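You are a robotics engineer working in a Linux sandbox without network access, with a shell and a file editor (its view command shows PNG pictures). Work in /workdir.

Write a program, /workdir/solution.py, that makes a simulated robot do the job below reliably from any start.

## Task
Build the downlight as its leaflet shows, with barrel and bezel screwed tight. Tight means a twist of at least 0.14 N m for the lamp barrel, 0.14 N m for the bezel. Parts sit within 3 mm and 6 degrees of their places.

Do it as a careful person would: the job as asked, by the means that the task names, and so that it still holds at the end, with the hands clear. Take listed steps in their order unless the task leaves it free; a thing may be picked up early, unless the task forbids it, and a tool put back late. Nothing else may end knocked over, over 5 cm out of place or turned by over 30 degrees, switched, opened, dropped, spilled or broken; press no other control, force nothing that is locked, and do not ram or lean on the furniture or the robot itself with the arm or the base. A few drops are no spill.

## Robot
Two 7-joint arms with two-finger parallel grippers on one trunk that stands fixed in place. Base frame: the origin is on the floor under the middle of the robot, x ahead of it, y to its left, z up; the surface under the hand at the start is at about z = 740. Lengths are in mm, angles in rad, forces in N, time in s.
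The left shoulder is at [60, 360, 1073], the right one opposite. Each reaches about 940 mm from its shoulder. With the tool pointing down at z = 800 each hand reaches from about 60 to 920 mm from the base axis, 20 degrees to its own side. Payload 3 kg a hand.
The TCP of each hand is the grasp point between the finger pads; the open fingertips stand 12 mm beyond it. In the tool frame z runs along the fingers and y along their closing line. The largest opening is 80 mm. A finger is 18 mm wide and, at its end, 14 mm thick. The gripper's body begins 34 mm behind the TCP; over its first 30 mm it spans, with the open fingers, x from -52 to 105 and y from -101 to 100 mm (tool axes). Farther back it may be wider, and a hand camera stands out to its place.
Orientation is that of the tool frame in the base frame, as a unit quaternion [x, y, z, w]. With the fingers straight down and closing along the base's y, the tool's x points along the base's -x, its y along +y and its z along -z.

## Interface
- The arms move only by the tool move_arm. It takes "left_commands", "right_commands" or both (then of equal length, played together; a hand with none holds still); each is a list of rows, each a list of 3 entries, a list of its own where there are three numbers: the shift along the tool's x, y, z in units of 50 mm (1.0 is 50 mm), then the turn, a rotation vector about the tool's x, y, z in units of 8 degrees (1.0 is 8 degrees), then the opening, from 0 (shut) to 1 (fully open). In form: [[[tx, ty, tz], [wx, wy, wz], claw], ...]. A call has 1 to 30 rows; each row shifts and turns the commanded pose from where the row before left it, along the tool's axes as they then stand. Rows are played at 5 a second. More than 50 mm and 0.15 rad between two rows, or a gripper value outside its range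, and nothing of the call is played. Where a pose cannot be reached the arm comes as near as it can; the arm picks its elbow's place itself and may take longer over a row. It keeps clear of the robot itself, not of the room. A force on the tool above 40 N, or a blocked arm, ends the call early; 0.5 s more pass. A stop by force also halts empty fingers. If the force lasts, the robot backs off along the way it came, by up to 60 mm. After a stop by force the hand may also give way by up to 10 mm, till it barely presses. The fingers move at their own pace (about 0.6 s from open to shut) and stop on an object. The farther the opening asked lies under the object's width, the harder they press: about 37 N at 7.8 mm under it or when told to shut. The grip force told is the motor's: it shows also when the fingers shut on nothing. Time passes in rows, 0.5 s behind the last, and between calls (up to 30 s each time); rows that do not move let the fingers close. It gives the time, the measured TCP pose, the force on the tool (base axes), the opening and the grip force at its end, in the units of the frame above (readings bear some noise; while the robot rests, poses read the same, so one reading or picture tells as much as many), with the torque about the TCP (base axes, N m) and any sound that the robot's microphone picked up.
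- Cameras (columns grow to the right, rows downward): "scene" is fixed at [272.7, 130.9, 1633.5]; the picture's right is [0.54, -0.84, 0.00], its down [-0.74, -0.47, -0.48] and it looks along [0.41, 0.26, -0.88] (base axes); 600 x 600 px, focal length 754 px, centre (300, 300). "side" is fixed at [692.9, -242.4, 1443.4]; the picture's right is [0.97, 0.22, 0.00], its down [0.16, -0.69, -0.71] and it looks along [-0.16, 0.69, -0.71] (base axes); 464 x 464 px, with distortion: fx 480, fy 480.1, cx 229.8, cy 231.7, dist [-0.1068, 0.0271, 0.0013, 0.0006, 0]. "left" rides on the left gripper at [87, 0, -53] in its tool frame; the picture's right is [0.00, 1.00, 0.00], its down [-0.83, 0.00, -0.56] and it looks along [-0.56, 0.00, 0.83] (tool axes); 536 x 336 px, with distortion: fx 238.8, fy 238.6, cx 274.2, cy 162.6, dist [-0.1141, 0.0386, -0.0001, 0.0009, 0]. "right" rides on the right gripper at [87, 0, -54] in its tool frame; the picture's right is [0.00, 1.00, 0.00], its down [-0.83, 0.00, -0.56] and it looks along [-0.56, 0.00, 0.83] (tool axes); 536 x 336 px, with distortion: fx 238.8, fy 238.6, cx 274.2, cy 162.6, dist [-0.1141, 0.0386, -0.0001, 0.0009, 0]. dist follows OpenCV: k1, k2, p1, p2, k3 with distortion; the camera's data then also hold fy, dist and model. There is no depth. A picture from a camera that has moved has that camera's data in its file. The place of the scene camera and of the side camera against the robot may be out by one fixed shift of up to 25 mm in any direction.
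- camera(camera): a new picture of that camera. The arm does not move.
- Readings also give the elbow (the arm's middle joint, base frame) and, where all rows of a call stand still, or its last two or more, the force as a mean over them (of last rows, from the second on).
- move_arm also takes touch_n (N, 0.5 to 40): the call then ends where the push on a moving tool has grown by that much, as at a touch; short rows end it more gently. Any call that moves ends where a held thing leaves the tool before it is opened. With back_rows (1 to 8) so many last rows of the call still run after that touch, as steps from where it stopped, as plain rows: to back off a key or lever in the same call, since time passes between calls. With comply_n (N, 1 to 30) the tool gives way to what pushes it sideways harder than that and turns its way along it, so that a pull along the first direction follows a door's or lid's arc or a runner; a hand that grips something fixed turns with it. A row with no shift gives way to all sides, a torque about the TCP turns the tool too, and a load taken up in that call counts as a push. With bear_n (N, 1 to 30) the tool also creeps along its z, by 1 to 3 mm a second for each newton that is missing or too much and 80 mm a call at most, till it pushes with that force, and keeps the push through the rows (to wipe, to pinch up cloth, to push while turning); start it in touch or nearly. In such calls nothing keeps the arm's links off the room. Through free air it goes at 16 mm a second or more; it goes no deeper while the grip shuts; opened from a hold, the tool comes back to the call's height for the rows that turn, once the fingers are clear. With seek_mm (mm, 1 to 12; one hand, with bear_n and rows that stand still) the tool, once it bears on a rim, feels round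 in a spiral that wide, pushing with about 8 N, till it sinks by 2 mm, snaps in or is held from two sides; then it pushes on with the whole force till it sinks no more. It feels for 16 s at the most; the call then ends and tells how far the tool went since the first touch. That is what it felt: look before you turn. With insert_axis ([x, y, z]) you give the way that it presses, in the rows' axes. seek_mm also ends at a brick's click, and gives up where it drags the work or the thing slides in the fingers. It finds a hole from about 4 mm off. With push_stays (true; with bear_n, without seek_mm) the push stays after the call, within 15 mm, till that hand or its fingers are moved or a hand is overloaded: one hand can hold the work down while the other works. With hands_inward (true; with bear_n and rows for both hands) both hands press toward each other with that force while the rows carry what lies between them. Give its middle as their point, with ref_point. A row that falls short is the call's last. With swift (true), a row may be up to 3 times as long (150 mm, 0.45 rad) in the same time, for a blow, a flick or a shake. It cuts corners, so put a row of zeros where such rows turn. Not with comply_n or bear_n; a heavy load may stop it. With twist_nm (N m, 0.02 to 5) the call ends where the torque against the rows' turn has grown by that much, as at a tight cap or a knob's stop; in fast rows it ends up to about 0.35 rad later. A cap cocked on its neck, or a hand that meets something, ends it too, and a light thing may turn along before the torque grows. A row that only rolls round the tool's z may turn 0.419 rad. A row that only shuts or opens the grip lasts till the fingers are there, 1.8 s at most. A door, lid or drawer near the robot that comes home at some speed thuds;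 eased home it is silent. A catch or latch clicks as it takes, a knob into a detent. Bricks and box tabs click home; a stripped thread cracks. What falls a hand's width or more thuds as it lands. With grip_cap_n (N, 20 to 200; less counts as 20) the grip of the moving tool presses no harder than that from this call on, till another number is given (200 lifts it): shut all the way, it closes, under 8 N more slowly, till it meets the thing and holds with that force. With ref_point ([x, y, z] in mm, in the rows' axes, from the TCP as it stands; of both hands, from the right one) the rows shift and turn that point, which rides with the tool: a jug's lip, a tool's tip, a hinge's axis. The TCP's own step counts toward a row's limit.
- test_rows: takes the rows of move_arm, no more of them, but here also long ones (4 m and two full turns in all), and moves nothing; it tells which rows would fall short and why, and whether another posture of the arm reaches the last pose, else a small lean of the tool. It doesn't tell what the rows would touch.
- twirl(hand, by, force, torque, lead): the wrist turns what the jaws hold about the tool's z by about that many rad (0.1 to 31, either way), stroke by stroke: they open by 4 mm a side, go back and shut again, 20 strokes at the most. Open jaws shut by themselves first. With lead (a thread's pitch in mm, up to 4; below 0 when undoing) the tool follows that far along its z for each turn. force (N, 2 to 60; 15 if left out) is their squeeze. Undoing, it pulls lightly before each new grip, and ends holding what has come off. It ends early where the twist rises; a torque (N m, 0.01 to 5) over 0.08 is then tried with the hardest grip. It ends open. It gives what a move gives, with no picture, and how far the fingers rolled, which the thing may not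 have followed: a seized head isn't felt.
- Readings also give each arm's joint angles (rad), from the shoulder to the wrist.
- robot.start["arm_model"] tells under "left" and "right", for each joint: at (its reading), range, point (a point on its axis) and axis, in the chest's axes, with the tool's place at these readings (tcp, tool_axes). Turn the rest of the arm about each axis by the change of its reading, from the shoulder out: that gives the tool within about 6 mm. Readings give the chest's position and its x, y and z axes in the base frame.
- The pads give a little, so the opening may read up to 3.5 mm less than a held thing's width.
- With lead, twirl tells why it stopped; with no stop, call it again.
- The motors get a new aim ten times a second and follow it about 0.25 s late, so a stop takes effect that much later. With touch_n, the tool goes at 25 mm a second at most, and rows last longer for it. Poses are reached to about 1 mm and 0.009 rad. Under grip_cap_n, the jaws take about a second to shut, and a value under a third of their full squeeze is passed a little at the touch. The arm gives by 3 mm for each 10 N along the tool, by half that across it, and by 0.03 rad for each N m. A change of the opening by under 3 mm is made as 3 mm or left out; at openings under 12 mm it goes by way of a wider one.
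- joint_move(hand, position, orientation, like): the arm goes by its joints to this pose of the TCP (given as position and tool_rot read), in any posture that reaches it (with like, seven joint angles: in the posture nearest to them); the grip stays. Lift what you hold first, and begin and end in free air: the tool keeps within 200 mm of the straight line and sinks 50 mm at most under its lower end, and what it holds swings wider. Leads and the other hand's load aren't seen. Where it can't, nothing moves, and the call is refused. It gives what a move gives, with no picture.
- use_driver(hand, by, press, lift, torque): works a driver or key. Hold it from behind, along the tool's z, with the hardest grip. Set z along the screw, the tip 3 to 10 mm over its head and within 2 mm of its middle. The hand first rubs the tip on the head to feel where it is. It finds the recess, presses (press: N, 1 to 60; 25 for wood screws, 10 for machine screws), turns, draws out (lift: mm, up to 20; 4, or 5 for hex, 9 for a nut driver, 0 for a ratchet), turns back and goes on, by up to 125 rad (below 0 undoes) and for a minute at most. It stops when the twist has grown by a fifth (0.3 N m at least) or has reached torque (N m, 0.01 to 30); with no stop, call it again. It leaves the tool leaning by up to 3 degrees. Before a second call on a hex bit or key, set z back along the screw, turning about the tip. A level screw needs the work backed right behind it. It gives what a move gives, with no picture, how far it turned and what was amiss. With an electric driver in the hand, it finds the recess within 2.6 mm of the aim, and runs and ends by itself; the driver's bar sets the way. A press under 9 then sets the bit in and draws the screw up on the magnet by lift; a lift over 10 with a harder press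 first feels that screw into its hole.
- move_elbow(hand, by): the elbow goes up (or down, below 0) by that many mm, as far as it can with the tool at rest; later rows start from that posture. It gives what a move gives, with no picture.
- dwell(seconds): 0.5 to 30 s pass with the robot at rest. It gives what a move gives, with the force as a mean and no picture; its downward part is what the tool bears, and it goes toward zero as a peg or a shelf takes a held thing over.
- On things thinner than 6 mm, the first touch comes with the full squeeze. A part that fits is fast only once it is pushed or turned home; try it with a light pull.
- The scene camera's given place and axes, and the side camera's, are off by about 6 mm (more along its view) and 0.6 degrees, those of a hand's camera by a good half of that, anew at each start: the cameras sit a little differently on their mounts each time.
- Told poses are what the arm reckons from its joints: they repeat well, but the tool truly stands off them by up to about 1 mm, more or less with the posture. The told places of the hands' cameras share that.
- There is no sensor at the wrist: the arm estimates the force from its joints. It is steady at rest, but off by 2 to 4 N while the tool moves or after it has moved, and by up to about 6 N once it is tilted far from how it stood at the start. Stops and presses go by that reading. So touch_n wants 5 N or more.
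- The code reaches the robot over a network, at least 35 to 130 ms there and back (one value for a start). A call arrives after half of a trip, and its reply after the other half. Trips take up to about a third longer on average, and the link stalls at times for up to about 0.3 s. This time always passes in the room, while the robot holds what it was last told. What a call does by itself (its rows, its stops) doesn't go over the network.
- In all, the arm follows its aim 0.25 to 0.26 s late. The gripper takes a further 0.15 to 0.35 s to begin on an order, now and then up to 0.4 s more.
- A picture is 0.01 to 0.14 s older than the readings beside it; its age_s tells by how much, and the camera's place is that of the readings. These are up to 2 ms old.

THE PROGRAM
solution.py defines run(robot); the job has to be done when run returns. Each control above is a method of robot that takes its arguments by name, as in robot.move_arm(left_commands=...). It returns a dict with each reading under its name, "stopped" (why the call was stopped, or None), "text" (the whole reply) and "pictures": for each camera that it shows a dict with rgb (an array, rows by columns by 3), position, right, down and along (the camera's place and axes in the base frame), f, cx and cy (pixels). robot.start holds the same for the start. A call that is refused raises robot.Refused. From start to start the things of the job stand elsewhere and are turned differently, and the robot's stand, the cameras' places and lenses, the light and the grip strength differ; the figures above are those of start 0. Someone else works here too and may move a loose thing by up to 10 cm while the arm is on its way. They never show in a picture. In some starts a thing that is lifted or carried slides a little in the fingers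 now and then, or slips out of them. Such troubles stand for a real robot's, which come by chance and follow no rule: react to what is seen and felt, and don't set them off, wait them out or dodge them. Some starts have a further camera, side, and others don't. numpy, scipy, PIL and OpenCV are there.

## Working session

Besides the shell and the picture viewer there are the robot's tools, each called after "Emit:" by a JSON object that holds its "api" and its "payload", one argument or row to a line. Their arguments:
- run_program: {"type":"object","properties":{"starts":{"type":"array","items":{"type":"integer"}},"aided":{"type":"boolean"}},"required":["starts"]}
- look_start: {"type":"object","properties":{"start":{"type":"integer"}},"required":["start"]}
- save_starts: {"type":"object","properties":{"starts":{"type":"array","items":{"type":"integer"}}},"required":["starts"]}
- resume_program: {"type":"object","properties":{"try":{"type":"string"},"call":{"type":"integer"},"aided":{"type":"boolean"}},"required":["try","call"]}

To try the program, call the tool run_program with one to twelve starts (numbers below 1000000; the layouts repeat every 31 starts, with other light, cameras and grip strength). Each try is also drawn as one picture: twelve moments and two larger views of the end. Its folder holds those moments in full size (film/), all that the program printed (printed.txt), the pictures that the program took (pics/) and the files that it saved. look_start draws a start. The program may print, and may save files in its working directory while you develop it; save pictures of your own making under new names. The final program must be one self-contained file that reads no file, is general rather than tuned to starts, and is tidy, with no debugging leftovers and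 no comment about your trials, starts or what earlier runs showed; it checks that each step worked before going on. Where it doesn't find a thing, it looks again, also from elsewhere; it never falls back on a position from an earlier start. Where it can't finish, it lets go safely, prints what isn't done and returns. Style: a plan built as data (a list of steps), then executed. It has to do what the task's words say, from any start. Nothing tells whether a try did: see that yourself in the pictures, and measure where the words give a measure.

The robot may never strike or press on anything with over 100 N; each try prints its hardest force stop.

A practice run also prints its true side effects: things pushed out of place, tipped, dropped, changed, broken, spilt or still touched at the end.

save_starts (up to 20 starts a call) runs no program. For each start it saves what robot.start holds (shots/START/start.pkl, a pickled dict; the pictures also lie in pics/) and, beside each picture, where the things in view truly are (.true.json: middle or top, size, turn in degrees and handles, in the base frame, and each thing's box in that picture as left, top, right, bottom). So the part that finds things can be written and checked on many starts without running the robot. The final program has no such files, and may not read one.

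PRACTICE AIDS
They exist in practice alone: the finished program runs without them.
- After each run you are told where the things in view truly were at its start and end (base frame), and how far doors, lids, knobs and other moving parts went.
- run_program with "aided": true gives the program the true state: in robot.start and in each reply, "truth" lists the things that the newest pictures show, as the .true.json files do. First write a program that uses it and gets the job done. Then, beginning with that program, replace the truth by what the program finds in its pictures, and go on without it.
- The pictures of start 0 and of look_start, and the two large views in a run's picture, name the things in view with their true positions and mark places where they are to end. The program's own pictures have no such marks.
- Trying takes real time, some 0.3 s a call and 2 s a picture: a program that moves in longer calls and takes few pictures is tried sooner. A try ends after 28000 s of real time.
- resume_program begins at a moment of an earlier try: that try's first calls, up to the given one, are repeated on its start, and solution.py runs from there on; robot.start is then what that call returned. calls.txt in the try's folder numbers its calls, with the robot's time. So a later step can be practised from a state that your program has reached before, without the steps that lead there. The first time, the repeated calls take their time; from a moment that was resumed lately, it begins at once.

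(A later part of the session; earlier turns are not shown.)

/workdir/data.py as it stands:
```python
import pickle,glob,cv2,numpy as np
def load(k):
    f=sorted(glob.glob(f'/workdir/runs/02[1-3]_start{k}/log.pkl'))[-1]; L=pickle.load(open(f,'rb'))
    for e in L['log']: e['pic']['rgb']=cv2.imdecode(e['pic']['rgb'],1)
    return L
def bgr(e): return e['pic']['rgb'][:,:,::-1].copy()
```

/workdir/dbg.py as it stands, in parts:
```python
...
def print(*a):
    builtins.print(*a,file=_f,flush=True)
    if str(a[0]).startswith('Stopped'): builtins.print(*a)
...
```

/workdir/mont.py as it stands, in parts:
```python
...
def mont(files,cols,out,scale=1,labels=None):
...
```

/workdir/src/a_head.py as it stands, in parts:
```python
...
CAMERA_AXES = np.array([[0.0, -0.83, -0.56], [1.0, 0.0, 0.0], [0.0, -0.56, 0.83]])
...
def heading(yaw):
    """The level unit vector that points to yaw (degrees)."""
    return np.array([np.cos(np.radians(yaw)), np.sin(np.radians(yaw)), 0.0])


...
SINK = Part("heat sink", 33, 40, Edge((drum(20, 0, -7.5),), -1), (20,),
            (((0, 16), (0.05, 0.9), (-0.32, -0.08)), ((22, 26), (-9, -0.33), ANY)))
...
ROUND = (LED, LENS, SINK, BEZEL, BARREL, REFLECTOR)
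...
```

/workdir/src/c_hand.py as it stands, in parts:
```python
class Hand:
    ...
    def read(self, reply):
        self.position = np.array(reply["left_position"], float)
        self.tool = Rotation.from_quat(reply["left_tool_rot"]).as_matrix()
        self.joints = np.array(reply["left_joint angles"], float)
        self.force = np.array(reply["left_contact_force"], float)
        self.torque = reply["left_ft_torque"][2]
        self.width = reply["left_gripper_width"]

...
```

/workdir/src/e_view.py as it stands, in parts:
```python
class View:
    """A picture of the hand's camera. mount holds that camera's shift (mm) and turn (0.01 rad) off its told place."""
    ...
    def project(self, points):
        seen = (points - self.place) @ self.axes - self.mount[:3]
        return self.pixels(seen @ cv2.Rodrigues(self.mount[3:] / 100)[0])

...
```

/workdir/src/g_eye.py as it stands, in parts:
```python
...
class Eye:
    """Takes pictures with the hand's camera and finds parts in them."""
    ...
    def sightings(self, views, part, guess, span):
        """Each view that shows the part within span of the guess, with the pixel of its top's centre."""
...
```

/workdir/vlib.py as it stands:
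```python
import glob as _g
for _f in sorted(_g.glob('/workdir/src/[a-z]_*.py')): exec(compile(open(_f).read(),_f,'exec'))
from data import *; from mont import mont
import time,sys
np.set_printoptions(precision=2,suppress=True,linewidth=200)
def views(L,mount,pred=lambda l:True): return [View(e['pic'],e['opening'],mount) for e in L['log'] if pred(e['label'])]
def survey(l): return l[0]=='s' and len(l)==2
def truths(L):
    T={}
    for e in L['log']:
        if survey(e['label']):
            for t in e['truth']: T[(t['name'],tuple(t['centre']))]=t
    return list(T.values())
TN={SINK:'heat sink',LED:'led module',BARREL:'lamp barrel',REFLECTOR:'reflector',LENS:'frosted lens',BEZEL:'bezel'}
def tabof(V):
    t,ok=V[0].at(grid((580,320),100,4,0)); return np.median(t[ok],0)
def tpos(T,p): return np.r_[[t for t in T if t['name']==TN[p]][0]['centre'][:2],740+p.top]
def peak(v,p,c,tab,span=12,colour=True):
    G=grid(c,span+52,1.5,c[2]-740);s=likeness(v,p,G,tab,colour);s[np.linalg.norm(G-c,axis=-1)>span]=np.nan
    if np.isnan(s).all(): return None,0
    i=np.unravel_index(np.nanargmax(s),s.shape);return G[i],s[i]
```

View /workdir/runs/023_start2/film.png

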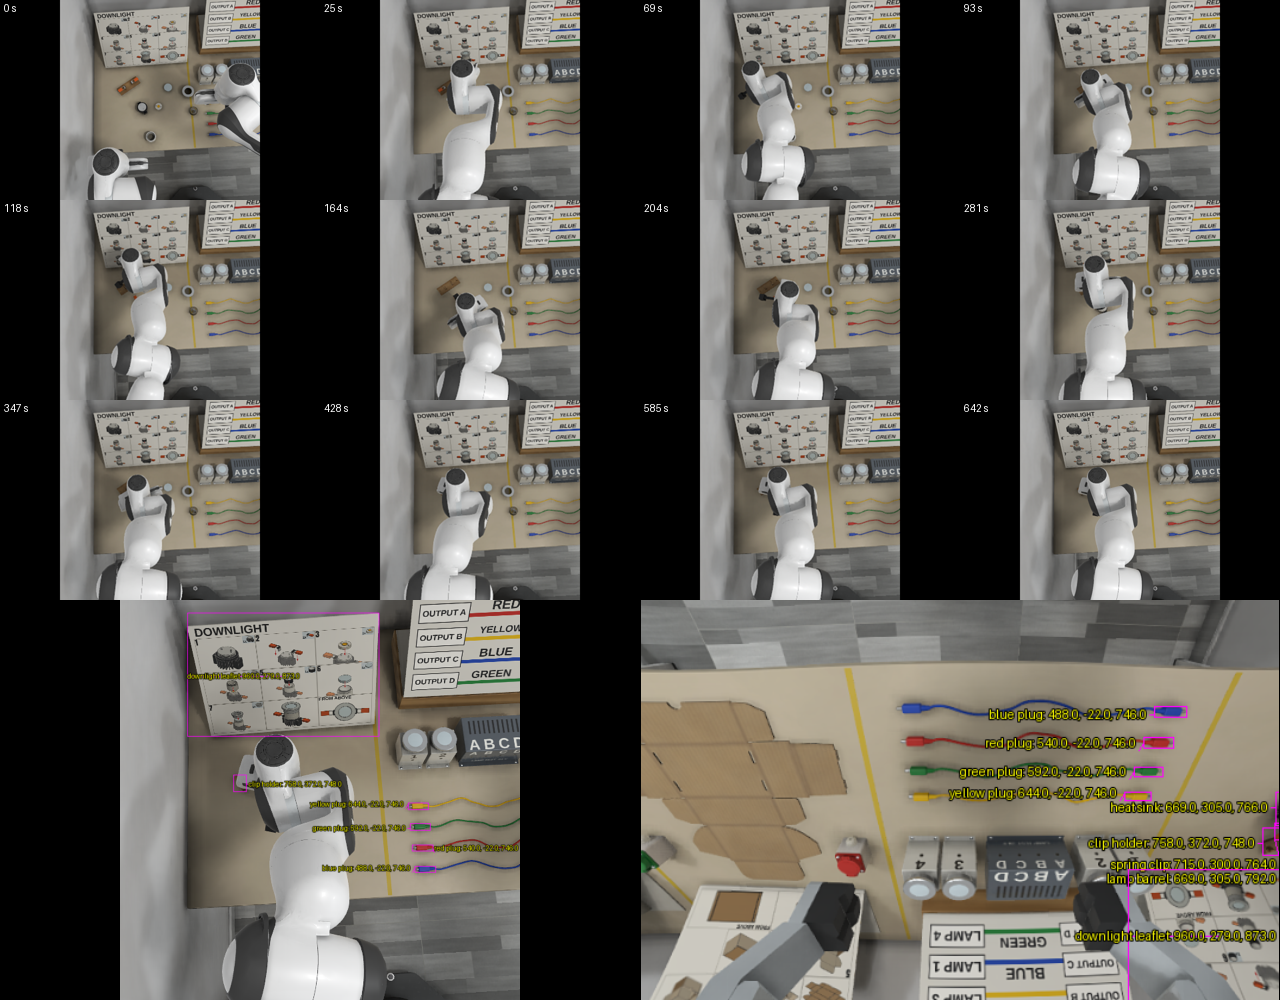

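```bash
cd /workdir && sed -i 's/^def load(k):/def loadrun(d):\n    L=pickle.load(open(f"\/workdir\/runs\/{d}\/log.pkl","rb"))\n    for e in L: e["pic"]["rgb"]=cv2.imdecode(e["pic"]["rgb"],1)\n    return L\ndef load(k):/' data.py && cat > t23.py <<'E'
exec(open('vlib.py').read())
L=loadrun('023_start2')
def tr(e,n): return [t for t in e['truth'] if n in t['name']]
for i in (11,12,13,14,19,20,21,22,27,28,29,30,35,36,37,38):
    e=L[i];R=Rotation.from_quat(e['rot']).as_matrix()
    t=min([t for t in e['truth'] if 'leaf' not in t['name'] and 'hold' not in t['name']],key=lambda t:np.linalg.norm(np.array(t['centre'])-e['pos']))
    c=np.array(t['centre'])+(8.5*heading(t['yaw']) if 'clip' in t['name'] else 0)
    print(i,t['name'],e['pos'],'true-told',c-e['pos'],'tool',(c-e['pos'])@R,'tilt',np.degrees(R[:2,2]))
ims=[bgr(L[i])[100:336,150:400] for i in (11,13,14,15,19,21,22,23)]
mont(ims,4,'pics/a.png',1.6)
E
python3 t23.py;  grep -v '^     sight\|search' runs/023_start2/out.txt | cut -c1-130 | tail -n +231 | head -110
```

```text
11 spring clip [734.5, 408.7, 763.6] true-told [-2.    2.51 -9.6 ] tool [ 3.25 -0.38  9.58] tilt [ 0.25 -0.27]
12 spring clip [597.4, 282.0, 894.6] true-told [ 1.89  2.38 -9.6 ] tool [ 2.83 -1.03  9.61] tilt [-0.06  0.22]
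13 spring clip [635.9, 305.1, 869.5] true-told [ 1.39  1.28 -9.5 ] tool [ 1.82 -0.37  9.51] tilt [0.08 0.14]
14 spring clip [683.8, 332.7, 807.1] true-told [  2.56   1.55 -10.1 ] tool [ 2.99 -0.07 10.1 ] tilt [0. 0.]
19 spring clip [784.3, 330.1, 764.5] true-told [ -1.8    2.69 -10.5 ] tool [ 3.27 -0.08 10.49] tilt [-0.01 -0.26]
20 spring clip [596.0, 282.9, 894.8] true-told [ 1.64  1.85 -9.8 ] tool [ 2.36 -0.79  9.8 ] tilt [-0.11 -0.03]
21 spring clip [635.6, 305.3, 870.4] true-told [  2.04   1.45 -10.4 ] tool [ 2.51 -0.24 10.4 ] tilt [-0.11 -0.03]
22 spring clip [586.7, 276.7, 808.2] true-told [  1.94   2.05 -10.2 ] tool [ 2.68 -0.8  10.21] tilt [0.08 0.14]
27 led module [641.4, 225.2, 754.6] true-told [ -1.4   1.8 -10.6] tool [ 0.39 -0.33 10.83] tilt [-4.89  8.64]
28 led module [629.7, 262.0, 895.0] true-told [ -0.7   0.  -11. ] tool [-0.14 -0.66 11.  ] tilt [-0.15  0.17]
29 led module [637.7, 306.2, 869.7] true-told [ -0.7   0.8 -10.7] tool [ 0.64 -0.79 10.7 ] tilt [-0.15  0.17]
30 led module [636.8, 307.0, 825.5] true-told [  0.2   1.  -10.5] tool [-0.81 -0.03 10.52] tilt [2.36 9.62]
35 lamp barrel [494.2, 270.7, 764.5] true-told [-2.2  0.3 -7.5] tool [2.15 0.29 7.51] tilt [-0.34  0.11]
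36 lamp barrel [681.9, 307.4, 902.2] true-told [-2.9  0.6 -7.2] tool [2.88 0.63 7.2 ] tilt [-0.11 -0.11]
37 lamp barrel [636.3, 307.1, 877.6] true-told [-2.3 -0.1 -7.6] tool [ 2.3  -0.08  7.6 ] tilt [ 0.   -0.11]
38 lamp barrel [637.2, 307.3, 828.9] true-told [-2.2  0.7 -6.9] tool [2.18 0.72 6.9 ] tilt [-0.11 -0.11]
    press [ 0.48 -0.23 -0.5 ] [-8.1  0.4 24.1]
    rolled [ 1.58  0.87 -1.1 ] [-6.   2.6 19.8] [-0.07 -0.11 -0.1  -0.15 -0.02 -0.04]
     pic 50 call 413 ('sink', 659.0, 307.0, 763.0, 175.0, 0) ('module', 660.0, 308.0, 784.0, -5.0, 0) ('barrel', 659.0, 307.0, 789
stroke 9 [660.48 306.11 806.7 ] 1 -2.8
    touch [ 0.32 -0.31 -0.7 ] [-1.   0.4  6.1]
    press [ 0.62 -0.31 -0.5 ] [-6.4  0.1 23.4]
    rolled [ 3.02 -1.11 -0.6 ] [-1.  -0.5 18.9] [-0.04  0.17  0.02  0.06  0.12  0.09]
     pic 51 call 428 ('sink', 665.0, 305.0, 763.0, 100.0, 0) ('module', 666.0, 305.0, 784.0, -81.0, 0) ('barrel', 665.0, 305.0, 78
stroke 10 [666.34 304.48 806.3 ] 1 -74.7
    touch [-0.24  0.32 -0.4 ] [-2.7  0.6  5.1]
    press [ 0.26  0.32 -0.4 ] [-6.4  0.8 20.6]
    rolled [ 3.66 -2.78 -0.5 ] [-0.3 -3.5 18.1] [ 0.01  0.    0.07 -0.05  0.05  0.05]
== put the reflector in
take reflector [ 0.   0.  -0.5]
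     pic 52 call 443 ('sink', 669.0, 306.0, 763.0, -6.0, 0) ('module', 669.0, 305.0, 784.0, 173.0, 0) ('barrel', 669.0, 306.0, 789
     pic 53 call 445 ('sink', 669.0, 306.0, 763.0, -6.0, 0) ('module', 669.0, 305.0, 784.0, 173.0, 0) ('barrel', 669.0, 306.0, 789
   near-far [0.13 0.12 0.  ]
   grip [-0.48 -0.29 26.2 ] 38.9
     pic 54 call 449 ('sink', 669.0, 306.0, 763.0, -6.0, 0) ('module', 669.0, 305.0, 784.0, 173.0, 0) ('barrel', 669.0, 306.0, 789
     pic 55 call 454 ('sink', 669.0, 306.0, 763.0, -6.0, 0) ('module', 669.0, 305.0, 784.0, 173.0, 0) ('reflector', 710.0, 305.0, 
     pic 56 call 456 ('sink', 669.0, 306.0, 763.0, -6.0, 0) ('module', 669.0, 305.0, 784.0, 173.0, 0) ('reflector', 666.0, 304.0, 
   lamp [670.43 304.2  806.74] [ 4.09 -0.28  0.54]
put reflector 0 [ 0.   0.  -0.5] [  0.48   0.   -26.2 ] Place(top=array([670.43, 304.2 , 806.2 ]), yaw=-78.87964099357315)
     pic 57 call 458 ('sink', 669.0, 306.0, 763.0, -6.0, 0) ('module', 669.0, 305.0, 784.0, 173.0, 0) ('reflector', 669.0, 305.0, 
       -1.5 [-0.15 -0.1   1.3 ] [-0.3 -0.5 -0.1]
       -0.3 [-0.35  0.1   0.1 ] [ 0.1 -0.7 -0.4]
       0.9 [-0.15  0.1  -0.2 ] [ 0.3 -0.6  1.1]
       2.1 [ 0.05  0.1  -0.3 ] [-0.1 -0.3  4.4]
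   feel 0 0 0.3 of 12.700000000000003
       -1.5 [-0.05 -0.2   1.6 ] [ 1.1  0.7 -0.1]
       -0.3 [-0.15 -0.2   0.6 ] [ 1.4  0.8 -0.8]
       0.9 [-0.35 -0.2  -0.5 ] [ 0.9  0.4 -0.5]
       2.1 [-0.35  0.2  -2.1 ] [ 1.3  1.  -0.3]
       3.3 [-0.25  0.3  -3.3 ] [ 0.1  0.9 -0.3]
       4.5 [-0.35  0.2  -4.2 ] [0.4 0.1 0.4]
       5.7 [-0.25  0.3  -5.4 ] [0.3 0.1 0.4]
       6.9 [-0.35  0.3  -6.3 ] [0.6 0.  0.2]
       8.1 [-0.05  0.1  -8.6 ] [ 0.2 -0.2  0. ]
       9.3 [-0.05  0.1  -9.6 ] [-0.2 -0.1 -0.1]
       10.5 [ -0.05   0.3  -10.5 ] [-0.3  0.4  0.4]
       11.7 [ -0.05   0.2  -11.7 ] [-0.2  0.5  0.3]
       12.9 [ -0.25   0.4  -12.7 ] [0.  0.5 1.3]
       14.1 [  0.05   0.3  -13.3 ] [-0.6  0.8  2.1]
       15.3 [  0.25   0.   -13.4 ] [-2.2  1.2  5.2]
   feel 1.2 0 13.4 of 12.700000000000003
     pic 58 call 486 ('sink', 670.0, 305.0, 763.0, -6.0, 0) ('module', 669.0, 305.0, 784.0, 174.0, 0) ('reflector', 669.0, 305.0, 
     pic 59 call 488 ('sink', 670.0, 305.0, 763.0, -6.0, 0) ('module', 669.0, 305.0, 784.0, 174.0, 0) ('reflector', 669.0, 305.0, 
   lamp [669.47 303.61 809.16] [-0.96 -0.59 -0.84]
   paddle 0 None
   paddle 180 None
== lay the lens on
take lens [ 0.   0.  -0.5]
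     pic 60 call 491 ('sink', 670.0, 305.0, 763.0, -6.0, 0) ('module', 669.0, 305.0, 784.0, 174.0, 0) ('reflector', 669.0, 305.0, 
     pic 61 call 493 ('sink', 670.0, 305.0, 763.0, -6.0, 0) ('module', 669.0, 305.0, 784.0, 174.0, 0) ('reflector', 669.0, 305.0, 
   near-far [0.09 0.28 0.  ]
   grip [-0.2  -0.34 15.7 ] 38.5
     pic 62 call 497 ('sink', 670.0, 305.0, 763.0, -6.0, 0) ('module', 669.0, 305.0, 784.0, 174.0, 0) ('reflector', 669.0, 305.0, 
     pic 63 call 501 ('sink', 670.0, 305.0, 763.0, -6.0, 0) ('module', 669.0, 305.0, 784.0, 174.0, 0) ('reflector', 669.0, 305.0, 
     pic 64 call 503 ('sink', 670.0, 305.0, 763.0, -6.0, 0) ('module', 669.0, 305.0, 784.0, 174.0, 0) ('reflector', 669.0, 305.0, 
   lamp [670.04 303.22 807.87] [ 0.57 -0.38 -2.13]
put lens 0 [ 0.   0.  -0.5] [  0.2   0.  -15.7] Place(top=array([670.04, 303.22, 810.  ]), yaw=-78.87964099357315)
     pic 65 call 505 ('sink', 670.0, 305.0, 763.0, -6.0, 0) ('module', 669.0, 305.0, 784.0, 174.0, 0) ('reflector', 669.0, 305.0, 
       -1.5 [-0.04  0.18  1.9 ] [ 0.7  0.5 -1.4]
       -0.3 [-0.24  0.18  0.5 ] [ 0.1  0.5 -0.9]
       0.9 [-0.34  0.08 -0.5 ] [-0.8  0.8 -0.3]
       2.1 [-0.14  0.28 -2.1 ] [-0.9  0.8  0.2]
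       3.3 [-0.04  0.28 -2.6 ] [-1.4  0.7  1.1]
       4.5 [ 0.16  0.18 -2.7 ] [-4.   1.1  8.4]
   feel 0 0 2.7 of 2.5
     pic 66 call 517 ('sink', 670.0, 305.0, 763.0, -6.0, 0) ('module', 669.0, 305.0, 784.0, 174.0, 0) ('reflector', 669.0, 305.0, 
     pic 67 call 519 ('sink', 670.0, 305.0, 763.0, -6.0, 0) ('module', 669.0, 305.0, 784.0, 174.0, 0) ('reflector', 669.0, 305.0, 
   lamp [668.96 302.38 821.09] [-1.08 -0.84  2.09]
   paddle 0 None
   paddle 180 None
== set the bezel on
take bezel [-15.    0.   -0.5]
     pic 68 call 523 ('sink', 670.0, 305.0, 763.0, -6.0, 0) ('module', 669.0, 305.0, 784.0, 174.0, 0) ('reflector', 669.0, 305.0, 
     pic 69 call 525 ('sink', 670.0, 305.0, 763.0, -6.0, 0) ('module', 669.0, 305.0, 784.0, 174.0, 0) ('reflector', 669.0, 305.0, 
   near-far [0.81 0.   0.  ]
   grip [-0.43  0.   22.9 ] 58.5
     pic 70 call 529 ('sink', 670.0, 305.0, 763.0, -6.0, 0) ('module', 669.0, 305.0, 784.0, 174.0, 0) ('reflector', 669.0, 305.0, 
     pic 71 call 534 ('sink', 670.0, 305.0, 763.0, -6.0, 0) ('module', 669.0, 305.0, 784.0, 174.0, 0) ('reflector', 669.0, 305.0, 
     pic 72 call 536 ('sink', 670.0, 305.0, 763.0, -6.0, 0) ('module', 669.0, 305.0, 784.0, 174.0, 0) ('reflector', 669.0, 305.0, 
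   lamp [672.26 301.96 808.3 ] [  3.3   -0.42 -10.7 ]
put bezel 0 [-15.    0.   -0.5] [  0.42   0.   -22.9 ] Place(top=array([672.26, 301.96, 819.  ]), yaw=-78.87964099357315)
     pic 73 call 538 ('sink', 670.0, 305.0, 763.0, -6.0, 0) ('module', 669.0, 305.0, 784.0, 174.0, 0) ('reflector', 669.0, 305.0, 
       -1.5 [-0.06  0.13  1.3 ] [ 0.3  0.2 -0.7]
       -0.3 [-0.16  0.83 -0.3 ] [ 1.1  2.  -0.6]
       0.9 [-0.06  0.73 -0.4 ] [0.1 2.2 2. ]
       2.1 [-0.06  0.73 -0.5 ] [-0.5  2.3  4.4]
   feel 0 0 0.5 of 1.2999999999999972
       -1.5 [-0.32  0.34  1.4 ] [ 0.3 -0.3 -3.3]
       -0.3 [0.38 0.24 0.3 ] [ 0.  0. -3.]
       0.9 [ 0.38  0.24 -0.4 ] [-1.   0.2 -0.3]
       2.1 [ 0.38  0.24 -0.5 ] [-1.2  0.3  1.6]
   feel 1.2 0 0.5 of 1.2999999999999972
       -1.5 [-0.7   0.02  1.4 ] [ 0.8  0.2 -2. ]
       -0.3 [-0.3   0.42  0.2 ] [ 0.4  0.8 -2.2]
       0.9 [-0.6   0.22 -0.4 ] [ 0.2  0.9 -0.1]
       2.1 [-0.6   0.32 -0.5 ] [-0.3  1.1  2.8]
   feel -1.2 0 0.5 of 1.2999999999999972
       -1.5 [0.93 1.17 2.  ] [ 1.  -0.2 -3.4]
       -0.3 [0.43 0.27 0.3 ] [ 1.3 -0.4 -3. ]
       0.9 [ 0.33  0.27 -0.5 ] [ 0.6 -0.2 -1.8]
       2.1 [ 0.33  0.37 -0.6 ] [ 0.  -0.1  0.8]
   feel 0 1.2 0.6 of 1.2999999999999972
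       -1.5 [ 0.65 -0.41  1.3 ] [ 0.7  0.9 -2.6]
       -0.3 [ 0.75 -0.41  0.4 ] [ 0.6  1.2 -2.1]
       0.9 [ 0.65 -0.41 -0.5 ] [-0.4  1.   0.5]
       2.1 [ 0.65 -0.41 -0.6 ] [-0.6  1.1  2.4]
```

View /workdir/pics/a.png

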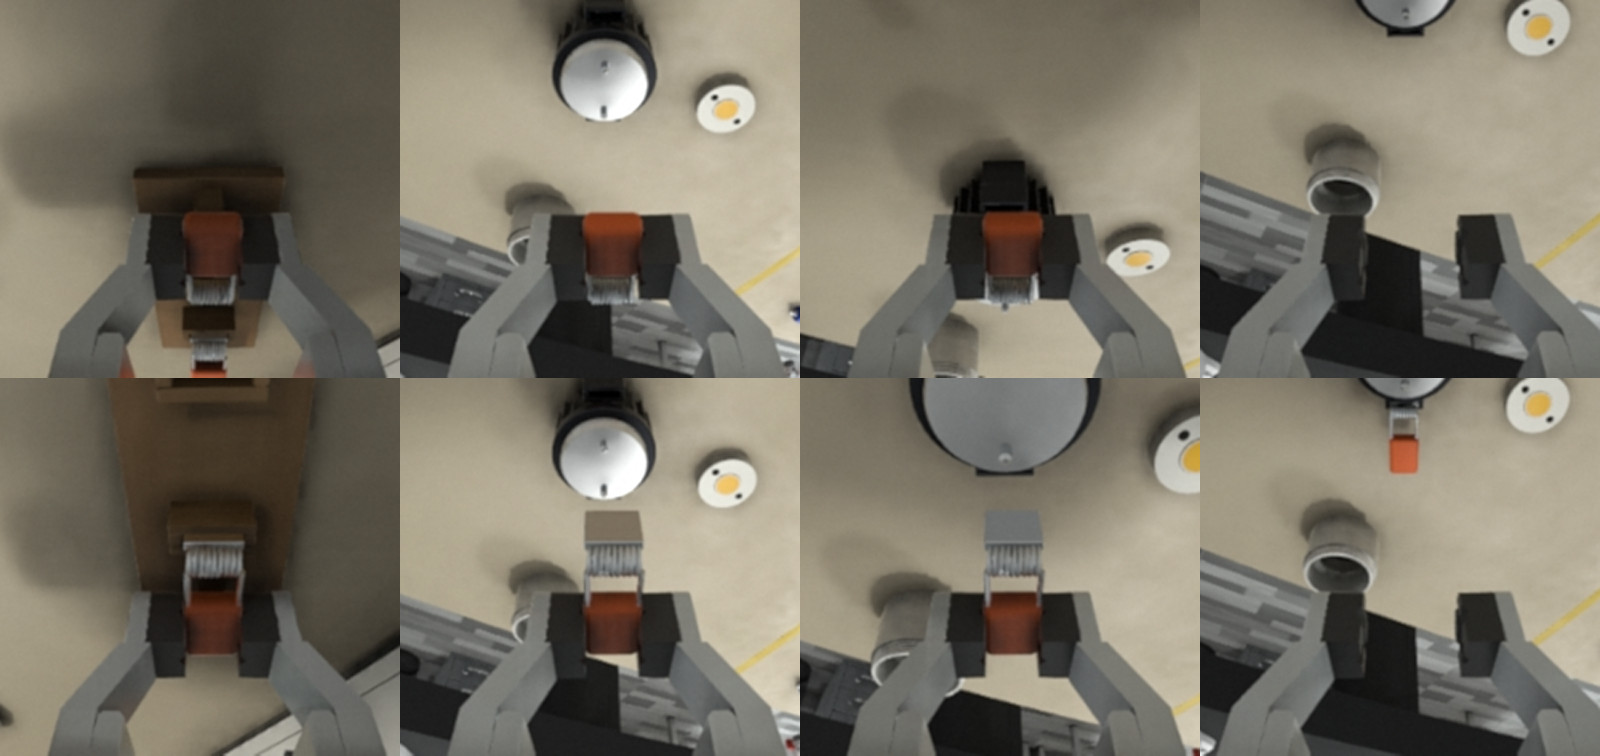

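```bash
cd /workdir && cat > t24.py <<'E'
exec(open('vlib.py').read())
import builtins
P=builtins.print
def print(*a): pass
def collect(L,mount):
    eye=Eye(None);V=[View(e['pic'],e['opening'],mount) for e in L];eye.table=tabof(V);obs=[]
    for i,(e,v) in enumerate(zip(L,V)):
        if e['opening']<45 and i>8 and any(t['centre'][2]>800 and 'leaf' not in t['name'] for t in e['truth']): pass
        for p in ROUND:
            T=[t for t in e['truth'] if t['name']==TN[p] and t['foot_top_z'][0]<741]
            if not T: continue
            if p is SINK and any(t['name']=='led module' and 780<t['centre'][2]<790 for t in e['truth']): continue
            c=np.r_[T[0]['centre'][:2],740+p.top]
            if np.linalg.norm(c-e['pos'])<35: continue
            for _,px in eye.sightings([v],p,c,8): obs.append((i,v,p,c,px))
    return obs
if __name__=='__main__':
    L=loadrun('023_start2');mount=np.array([-2.98,-1.47,-7.57,0.27,-0.28,0.14]);obs=collect(L,mount)
    pickle.dump([(i,p.name,c,px) for i,v,p,c,px in obs],open('obs.pkl','wb'));P(len(obs))
E
python3 t24.py; cat > t25.py <<'E'
exec(open('vlib.py').read())
L=loadrun('023_start2');mount=np.zeros(6);obs=pickle.load(open('obs.pkl','rb'))
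V={i:View(L[i]['pic'],80,mount) for i in {o[0] for o in obs}};F=V[0].focal.copy();C=V[0].centre.copy()
keys=sorted({(n,*c[:2]) for _,n,c,_ in obs});K=[keys.index((n,*c[:2])) for _,n,c,_ in obs]
def fit(wxy,wz,foc,shift,sel=lambda i:True):
    def res(x):
        mount[:]=x[:6];d=x[12:].reshape(-1,3)
        for v in V.values(): v.focal=F*(1+x[6]/100);v.centre=C+x[7:9]
        r=[V[i].project(c+d[k]+x[9:12])-px for (i,n,c,px),k in zip(obs,K) if sel(i)]
        return np.r_[np.ravel(r),(d*[wxy,wxy,wz]).ravel(),x[6]*(0 if foc else 1e3),x[7:9]*1e3,x[9:12]*np.array(shift)]
    f=least_squares(res,np.zeros(12+3*len(keys)),loss='soft_l1',f_scale=.4);r=res(f.x)[:-6-3*len(keys)]
    print('mount',f.x[:6],'foc',f.x[6].round(2),'shift',f.x[9:12],'cost %.1f'%f.cost,'mad %.3f'%np.median(np.abs(r)))
    return f.x,r.reshape(-1,2)
x,r=fit(1,.5,0,[1e3]*3)
x,r=fit(1,.5,0,[0,0,1e3])
x,r=fit(1,.5,0,[0,0,0]);print(np.c_[[k[0][:4] for k in keys],x[12:].reshape(-1,3).round(1)])
for (i,n,c,px),q in zip(obs,r):
    if np.linalg.norm(V[i].place-c)<220: print(i,n,round(np.linalg.norm(V[i].place-c)),q)
x,r=fit(1,.5,1,[0,0,0])
x,r=fit(0.001,.25,0,[1e3]*3,lambda i:i<9)
E
python3 t25.py
```

```text
105
mount [-2.95 -1.96 -6.99  0.09 -0.29  0.22] foc 0.0 shift [ 0. -0. -0.] cost 9.9 mad 0.147
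mount [-2.92 -1.81 -7.07  0.12 -0.29  0.19] foc 0.0 shift [ 1.04 -1.24 -0.  ] cost 5.7 mad 0.161
mount [-2.93 -1.97 -6.89  0.1  -0.29  0.2 ] foc 0.0 shift [ 1.02 -1.24 -0.38] cost 5.7 mad 0.153
[['LED ' '-0.2' '0.0' '0.6']
 ['barr' '0.1' '0.1' '0.2']
 ['beze' '-0.4' '-0.2' '0.3']
 ['heat' '0.0' '0.6' '-0.1']
 ['heat' '0.5' '-0.4' '-0.6']
 ['heat' '-0.4' '0.3' '-0.8']
 ['lens' '0.5' '-0.4' '-0.2']
 ['refl' '-0.1' '0.1' '0.5']]
6 LED module 200 [-0.23 -0.12]
6 heat sink 136 [-0.28 -0.03]
6 barrel 216 [-0.03 -0.15]
7 LED module 186 [-0.29 -0.05]
7 heat sink 136 [-0.05  0.21]
8 heat sink 137 [-0.04 -0.32]
12 heat sink 173 [0.06 0.26]
13 heat sink 168 [ 0.04 -0.24]
15 LED module 212 [-0.08  0.04]
15 heat sink 159 [-0.21 -0.02]
16 LED module 213 [ 0.26 -0.34]
16 heat sink 155 [ 0.13 -0.17]
17 heat sink 198 [ 0.05 -0.44]
20 heat sink 173 [-0.01 -0.35]
21 heat sink 168 [0.17 0.49]
22 LED module 148 [ 0.16 -0.08]
22 heat sink 87 [0.3  0.24]
23 LED module 212 [0.11 0.4 ]
23 heat sink 158 [0.45 0.47]
24 LED module 213 [ 0.09 -0.09]
24 heat sink 154 [ 0.32 -0.23]
25 LED module 187 [-0.   -0.05]
25 heat sink 144 [ 0.2  -0.22]
26 LED module 135 [0.27 0.02]
26 heat sink 88 [0.16 0.06]
28 heat sink 173 [-0.46  0.23]
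29 heat sink 167 [-0.09  0.19]
30 heat sink 136 [ 0.05 -0.43]
33 barrel 179 [-0.06  0.09]
34 barrel 130 [-0.43 -0.27]
48 lens 218 [-0.12 -0.38]
49 lens 216 [-0.13  0.24]
50 lens 214 [-0.29 -0.21]
51 lens 211 [-0.05  0.2 ]
52 reflector 179 [-0.06 -0.11]
53 reflector 131 [-0.32  0.19]
60 lens 180 [0.3 0. ]
60 bezel 186 [-0.05  0.08]
61 lens 129 [-0.04  0.05]
61 bezel 143 [-0.31 -0.39]
68 bezel 180 [0.1  0.71]
69 bezel 130 [-0.22  0.18]
mount [-2.9  -1.98 -7.32  0.09 -0.29  0.19] foc 0.22 shift [ 1.05 -1.23 -0.38] cost 5.5 mad 0.154
mount [-3.05 -1.57 -7.55  0.24 -0.24  0.17] foc 0.0 shift [ 0. -0.  0.] cost 0.8 mad 0.084
```

```bash
cd /workdir && cat > t26.py <<'E'
exec(open('vlib.py').read())
L=loadrun('023_start2');mount=np.zeros(6);obs=pickle.load(open('obs.pkl','rb'))
V={i:View(L[i]['pic'],80,mount) for i in {o[0] for o in obs}};A={i:v.axes.copy() for i,v in V.items()}
for i in list(V)[::6]:
    R=Rotation.from_quat(L[i]['rot']).as_matrix();print(i,(V[i].place-L[i]['pos'])@R,np.degrees(Rotation.from_matrix(R.T@A[i]@Rotation.from_matrix(CAMERA_AXES).as_matrix().T).as_rotvec()),L[i]['pic'].get('age_s'))
keys=sorted({(n,*c[:2]) for _,n,c,_ in obs});K=[keys.index((n,*c[:2])) for _,n,c,_ in obs]
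def fit(wxy,wz,tilt,shift,sel=lambda i:True):
    def res(x):
        mount[:]=x[:6];d=x[12:].reshape(-1,3)
        for i,v in V.items(): v.axes=Rotation.from_rotvec(x[6:9]/100).as_matrix()@A[i]
        r=[V[i].project(c+d[k]+x[9:12])-px for (i,n,c,px),k in zip(obs,K) if sel(i)]
        return np.r_[np.ravel(r),(d*[wxy,wxy,wz]).ravel(),x[6:9]*tilt,x[9:12]*np.array(shift)]
    f=least_squares(res,np.zeros(12+3*len(keys)),loss='soft_l1',f_scale=.4);r=res(f.x)[:-6-3*len(keys)]
    print('mount',f.x[:6],'tilt',f.x[6:9],'shift',f.x[9:12],'cost %.1f'%f.cost,'mad %.3f'%np.median(np.abs(r)))
    return f.x,r.reshape(-1,2)
fit(1,.5,1e3,[0,0,1e3]);fit(1,.5,0,[0,0,1e3]);fit(1,.5,0,[1e3,1e3,1e3]);fit(.001,.25,0,[1e3,1e3,1e3],lambda i:i<9);fit(.001,.5,0,[1e3,1e3,1e3])
E
python3 t26.py
```

```text
0 [ 86.06  -0.79 -53.65] [ 0.02 -0.21  0.05] 0.02
6 [ 86.11   0.77 -53.53] [-0.07 -0.2   0.04] 0.045
16 [ 86.27   1.29 -53.23] [-0.04 -0.16  0.06] 0.047
24 [ 86.92   1.14 -52.94] [ 0.06 -0.25 -0.01] 0.025
31 [ 85.42   0.87 -53.26] [-0.03 -0.19  0.11] 0.019
41 [ 87.17  -0.35 -53.44] [ 0.1  -0.25  0.21] 0.02
47 [ 86.79  -0.47 -53.31] [ 0.03 -0.28  0.22] 0.041
53 [ 86.13  -0.82 -53.51] [ 0.06 -0.32  0.01] 0.037
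61 [ 85.91  -0.47 -52.93] [-0.01 -0.25  0.07] 0.033
mount [-2.92 -1.81 -7.07  0.12 -0.29  0.19] tilt [ 0.  0. -0.] shift [ 1.04 -1.24 -0.  ] cost 5.7 mad 0.161
mount [-2.67 -1.93 -7.05  0.06 -0.36  0.13] tilt [ 0.22  0.05 -0.04] shift [ 1.01 -0.82 -0.  ] cost 4.6 mad 0.126
mount [-2.57 -2.18 -7.   -0.05 -0.43  0.15] tilt [ 0.32  0.24 -0.02] shift [ 0. -0. -0.] cost 7.0 mad 0.137
mount [-2.77 -1.67 -7.44  0.2  -0.28 -0.1 ] tilt [ 0.12  0.01 -0.3 ] shift [ 0. -0.  0.] cost 0.6 mad 0.083
mount [-2.73 -1.97 -7.07  0.06 -0.33  0.12] tilt [ 0.2   0.04 -0.07] shift [ 0. -0. -0.] cost 3.9 mad 0.124
```

```bash
cd /workdir && cat > t27.py <<'E'
exec(open('vlib.py').read())
def an(L,show=False):
    A=[];b=[]
    for e in L:
        v=View(e['pic'],80,np.zeros(6));A.append(np.c_[v.axes,np.eye(3)]);b.append(v.place-e['pos'])
    A=np.concatenate(A);b=np.concatenate(b);x=np.linalg.lstsq(np.r_[A,[[0,0,0,0,0,.3]]],np.r_[b,0],rcond=None)[0];r=(b-A@x).reshape(-1,3)
    print(x,r.std(0),np.abs(r).max(0))
    if show:
        for e,q in list(zip(L,r))[:45]: print(np.array(e['pos']),q)
L=loadrun('023_start2');print({k:v for k,v in L[3]['pic'].items() if k!='rgb'},L[3]['rot']);an(L,True)
for k in range(16): an(load(k)['log'])
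E
python3 t27.py
```

```text
{'position': array([ 748.5,  139.8, 1039.6]), 'right': array([-0.86,  0.5 ,  0.  ]), 'down': array([0.5 , 0.85, 0.16]), 'along': array([ 0.08,  0.14, -0.99]), 'f': 238.8, 'cx': 274.2, 'cy': 162.6, 'fy': 238.6, 'dist': array([-0.11,  0.04, -0.  ,  0.  ,  0.  ]), 'model': 'radial', 'age_s': 0.019} [-0.487, 0.846, -0.107, -0.187]
[ -0.05 -41.4  -93.14   0.67  -0.74  -0.43] [0.22 0.26 0.23] [0.56 0.66 0.6 ]
[ 602.4  299.9 1046.4] [-0.26 -0.09  0.06]
[ 679.8  300.  1046.6] [0.39 0.05 0.38]
[775.9 321.1 954.8] [ 0.07 -0.07  0.01]
[776.2 188.8 955.1] [-0.29  0.15 -0.26]
[586.3 188.5 955.3] [ 0.04 -0.06  0.13]
[586.  320.8 954.9] [-0.01 -0.12  0.08]
[628.1 263.7 849.6] [0.06 0.13 0.17]
[677.9 304.7 850.2] [-0.16  0.09 -0.26]
[628.2 346.8 849.5] [ 0.   -0.18 -0.11]
[733.9 409.6 864.9] [-0.13 -0.24  0.02]
[733.9 409.1 805.3] [-0.01 -0.11 -0.52]
[734.5 408.7 763.6] [-0.28  0.25  0.08]
[597.4 282.  894.6] [-0.16  0.54 -0.07]
[635.9 305.1 869.5] [-0.29 -0.19  0.17]
[683.8 332.7 807.1] [ 0.01 -0.05 -0.3 ]
[596.1 283.3 880.1] [ 0.31 -0.08 -0.14]
[635.6 306.4 854.9] [-0.3  -0.51 -0.16]
[783.5 330.8 865.5] [-0.22 -0.24 -0.03]
[784.1 329.8 804. ] [-0.14 -0.35  0.15]
[784.3 330.1 764.5] [ 0.05 -0.13  0.07]
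[596.  282.9 894.8] [-0.12  0.05  0.16]
[635.6 305.3 870.4] [ 0.36  0.06 -0.6 ]
[586.7 276.7 808.2] [ 0.2   0.22 -0.14]
[595.5 282.1 879.7] [ 0.3   0.48 -0.19]
[635.  305.6 855.3] [ 0.13 -0.11 -0.3 ]
[641.6 225.6 851.8] [ 0.09 -0.08  0.24]
[642.4 224.7 793.3] [-0.13  0.17  0.07]
[641.4 225.2 754.6] [ 0.16 -0.04  0.18]
[629.7 262.  895. ] [ 0.3  -0.18 -0.26]
[637.7 306.2 869.7] [ 0.04  0.66 -0.38]
[636.8 307.  825.5] [-0.17 -0.58  0.17]
[625.5 263.1 887.6] [-0.22 -0.59 -0.08]
[637.2 306.5 862.6] [-0.08  0.46 -0.11]
[492.6 270.5 878.5] [ 0.09 -0.13  0.3 ]
[493.1 271.6 818.6] [ 0.36 -0.29  0.15]
[494.2 270.7 764.5] [ 0.02 -0.12 -0.15]
[681.9 307.4 902.2] [-0.56 -0.24  0.3 ]
[636.3 307.1 877.6] [0.07 0.09 0.14]
[637.2 307.3 828.9] [-0.08 -0.28  0.26]
[681.1 306.3 910.4] [0.33 0.53 0.38]
[636.1 306.4 885.6] [0.07 0.62 0.04]
[636.5 305.8 869.8] [-0.32 -0.07  0.19]
[635.4 306.2 870.7] [ 0.21  0.1  -0.55]
[636.8 306.7 869.7] [0.4  0.15 0.19]
[640.5 305.5 869.7] [0.06 0.07 0.13]
[  0.11 -41.47 -92.8   -0.74   0.24  -0.11] [0.17 0.18 0.19] [0.48 0.36 0.38]
[  0.33 -41.47 -93.02  -0.23   0.82  -0.4 ] [0.15 0.24 0.37] [0.41 0.5  1.17]Traceback (most recent call last):
  File "/workdir/t27.py", line 11, in <module>
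    for k in range(16): an(load(k)['log'])
                           ~~~~^^^
  File "/workdir/data.py", line 8, in load
    for e in L['log']: e['pic']['rgb']=cv2.imdecode(e['pic']['rgb'],1)
             ~^^^^^^^
TypeError: list indices must be integers or slices, not str
```

```bash
cd /workdir && sed -i 's/02\[1-3\]_start/02[12]_start/' data.py && cat > t28.py <<'E'
exec(open('vlib.py').read())
L=loadrun('023_start2');mount=np.zeros(6);obs=pickle.load(open('obs.pkl','rb'))
V={i:View(L[i]['pic'],80,mount) for i in {o[0] for o in obs}};A={i:v.axes.copy() for i,v in V.items()};PL={i:v.place.copy() for i,v in V.items()}
keys=sorted({(n,*c[:2]) for _,n,c,_ in obs});K=[keys.index((n,*c[:2])) for _,n,c,_ in obs]
def fit(wxy,wz,tilt,shift,sel=lambda i:True):
    def res(x):
        mount[:]=x[:6];d=x[12:].reshape(-1,3)
        for i,v in V.items(): v.axes=Rotation.from_rotvec(x[6:9]/100).as_matrix()@A[i]
        r=[V[i].project(c+d[k]+x[9:12])-px for (i,n,c,px),k in zip(obs,K) if sel(i)]
        return np.r_[np.ravel(r),(d*[wxy,wxy,wz]).ravel(),x[6:9]*tilt,x[9:12]*np.array(shift)]
    f=least_squares(res,np.zeros(12+3*len(keys)),loss='soft_l1',f_scale=.4);r=res(f.x)[:-6-3*len(keys)]
    print('mount',f.x[:6],'tilt',f.x[6:9],'shift',f.x[9:12],'cost %.1f'%f.cost,'mad %.3f'%np.median(np.abs(r)))
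    return f.x,r.reshape(-1,2)
for w in (0,.5,1):
    for i,v in V.items(): v.place=(1-w)*(PL[i]-[.67,-.74,-.43])+w*(L[i]['pos']+A[i]@[-.05,-41.4,-93.14])
    print(w);fit(1,.5,0,[0,0,0]);fit(.001,.25,1e3,[1e3]*3)
E
python3 t28.py; python3 t27.py | tail -16
```

```text
0
mount [-2.68 -2.19 -6.75  0.03 -0.36  0.14] tilt [ 0.23  0.03 -0.03] shift [ 0.35 -0.06 -0.25] cost 4.4 mad 0.126
mount [-2.98 -2.04 -6.91  0.08 -0.27  0.2 ] tilt [ 0.  0. -0.] shift [ 0. -0.  0.] cost 4.7 mad 0.138
0.5
mount [-2.71 -2.34 -6.77 -0.02 -0.32  0.09] tilt [ 0.17  0.05 -0.13] shift [ 0.23 -0.16 -0.33] cost 4.3 mad 0.119
mount [-2.97 -2.18 -6.94  0.04 -0.28  0.2 ] tilt [ 0.  0. -0.] shift [ 0. -0. -0.] cost 4.2 mad 0.137
1
mount [-2.75 -2.54 -6.72 -0.08 -0.28  0.03] tilt [ 0.12  0.06 -0.22] shift [ 0.11 -0.25 -0.48] cost 7.2 mad 0.169
mount [-3.   -2.35 -6.96 -0.01 -0.27  0.2 ] tilt [ 0.  0. -0.] shift [ 0. -0. -0.] cost 6.9 mad 0.172
[  0.11 -41.47 -92.8   -0.74   0.24  -0.11] [0.17 0.18 0.19] [0.48 0.36 0.38]
[  0.33 -41.47 -93.02  -0.23   0.82  -0.4 ] [0.15 0.24 0.37] [0.41 0.5  1.17]
[ -0.02 -41.47 -93.43   0.7   -0.79  -0.67] [0.18 0.29 0.21] [0.53 0.66 0.54]
[  0.02 -41.5  -92.94  -0.8    0.52  -0.19] [0.17 0.22 0.16] [0.35 0.43 0.37]
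[  0.03 -41.58 -92.92  -0.45   0.47  -0.18] [0.18 0.15 0.2 ] [0.41 0.28 0.55]
[  0.09 -41.52 -93.03   0.07  -0.66  -0.29] [0.15 0.18 0.15] [0.34 0.47 0.33]
[  0.06 -41.43 -93.26  -0.63   0.01  -0.45] [0.22 0.33 0.27] [0.45 0.96 0.68]
[  0.11 -41.46 -93.09   0.13   0.81  -0.38] [0.19 0.23 0.3 ] [0.47 0.78 0.68]
[  0.2  -41.54 -92.84  -0.79   0.39  -0.15] [0.17 0.24 0.2 ] [0.46 0.57 0.47]
[  0.1  -41.49 -93.15   0.46  -0.61  -0.42] [0.15 0.19 0.15] [0.44 0.5  0.28]
[  0.13 -41.42 -93.07   0.33   0.58  -0.27] [0.17 0.22 0.19] [0.35 0.71 0.52]
[ -0.05 -41.47 -93.04   0.12   1.02  -0.37] [0.14 0.17 0.17] [0.28 0.54 0.48]
[ -0.09 -41.53 -93.08  -0.05   0.73  -0.37] [0.22 0.32 0.24] [0.66 0.85 0.52]
[ -0.03 -41.25 -93.21  -0.3   -0.59  -0.47] [0.19 0.33 0.21] [0.56 0.88 0.41]
[  0.06 -41.55 -92.84  -0.64  -0.44  -0.01] [0.16 0.2  0.22] [0.32 0.4  0.39]
[  0.02 -41.55 -92.55  -0.97   0.52   0.1 ] [0.19 0.32 0.18] [0.43 0.84 0.51]
```

```bash
cd /workdir && cat > t29.py <<'E'
exec(open('vlib.py').read())
L=loadrun('023_start2');mount=np.array([-2.98,-1.47,-7.57,0.27,-0.28,0.14]);ims=[]
I=(31,32,36,37,39,40,45,51,55,56,58,59,63,64,66,67,71,72,12,23)
for i in I:
    e=L[i];v=View(e['pic'],80,mount);c=np.r_[[t for t in e['truth'] if t['name']=='heat sink'][0]['centre'][:2],795]
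    im=cv2.resize(cv2.getRectSubPix(bgr(e),(200,200),tuple(v.project(c))),(320,320),interpolation=cv2.INTER_CUBIC);ims.append(im)
mont(ims,5,'pics/a.png',labels=I)
E
python3 t29.py; grep -A3 'pic \(5[5-9]\|6[3467]\|7[12]\) ' runs/023_start2/out.txt | grep -v pic | cut -c1-100
```

```text
     sight lamp with barrel 0.82 (0.98, array([670.54, 304.01, 806.2 ]))
     sight lamp with barrel 0.78 (1.0, array([670.85, 304.42, 806.2 ]))
   lamp [670.43 304.2  806.74] [ 4.09 -0.28  0.54]
--
       -1.5 [-0.15 -0.1   1.3 ] [-0.3 -0.5 -0.1]
       -0.3 [-0.35  0.1   0.1 ] [ 0.1 -0.7 -0.4]
       0.9 [-0.15  0.1  -0.2 ] [ 0.3 -0.6  1.1]
--
     sight lamp with reflector 0.7 (0.62, array([669.29, 303.45, 810.  ]))
     sight lamp with reflector 0.74 (0.69, array([668.82, 303.73, 810.  ]))
   lamp [669.47 303.61 809.16] [-0.96 -0.59 -0.84]
--
     sight lamp with reflector 0.71 (0.62, array([669.61, 302.75, 810.  ]))
     sight lamp with reflector 0.72 (0.67, array([668.54, 303.63, 810.  ]))
   lamp [670.04 303.22 807.87] [ 0.57 -0.38 -2.13]
--
     sight lamp with lens 0.88 (0.84, array([669.47, 302.44, 819.  ]))
     sight lamp with lens 0.84 (0.84, array([670.54, 302.42, 819.  ]))
   lamp [668.96 302.38 821.09] [-1.08 -0.84  2.09]
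--
     sight lamp with lens 0.88 (0.93, array([669.66, 302.58, 819.  ]))
     sight lamp with lens 0.52 (0.45, array([665.73, 303.32, 819.  ]))
   lamp [672.26 301.96 808.3 ] [  3.3   -0.42 -10.7 ]
```

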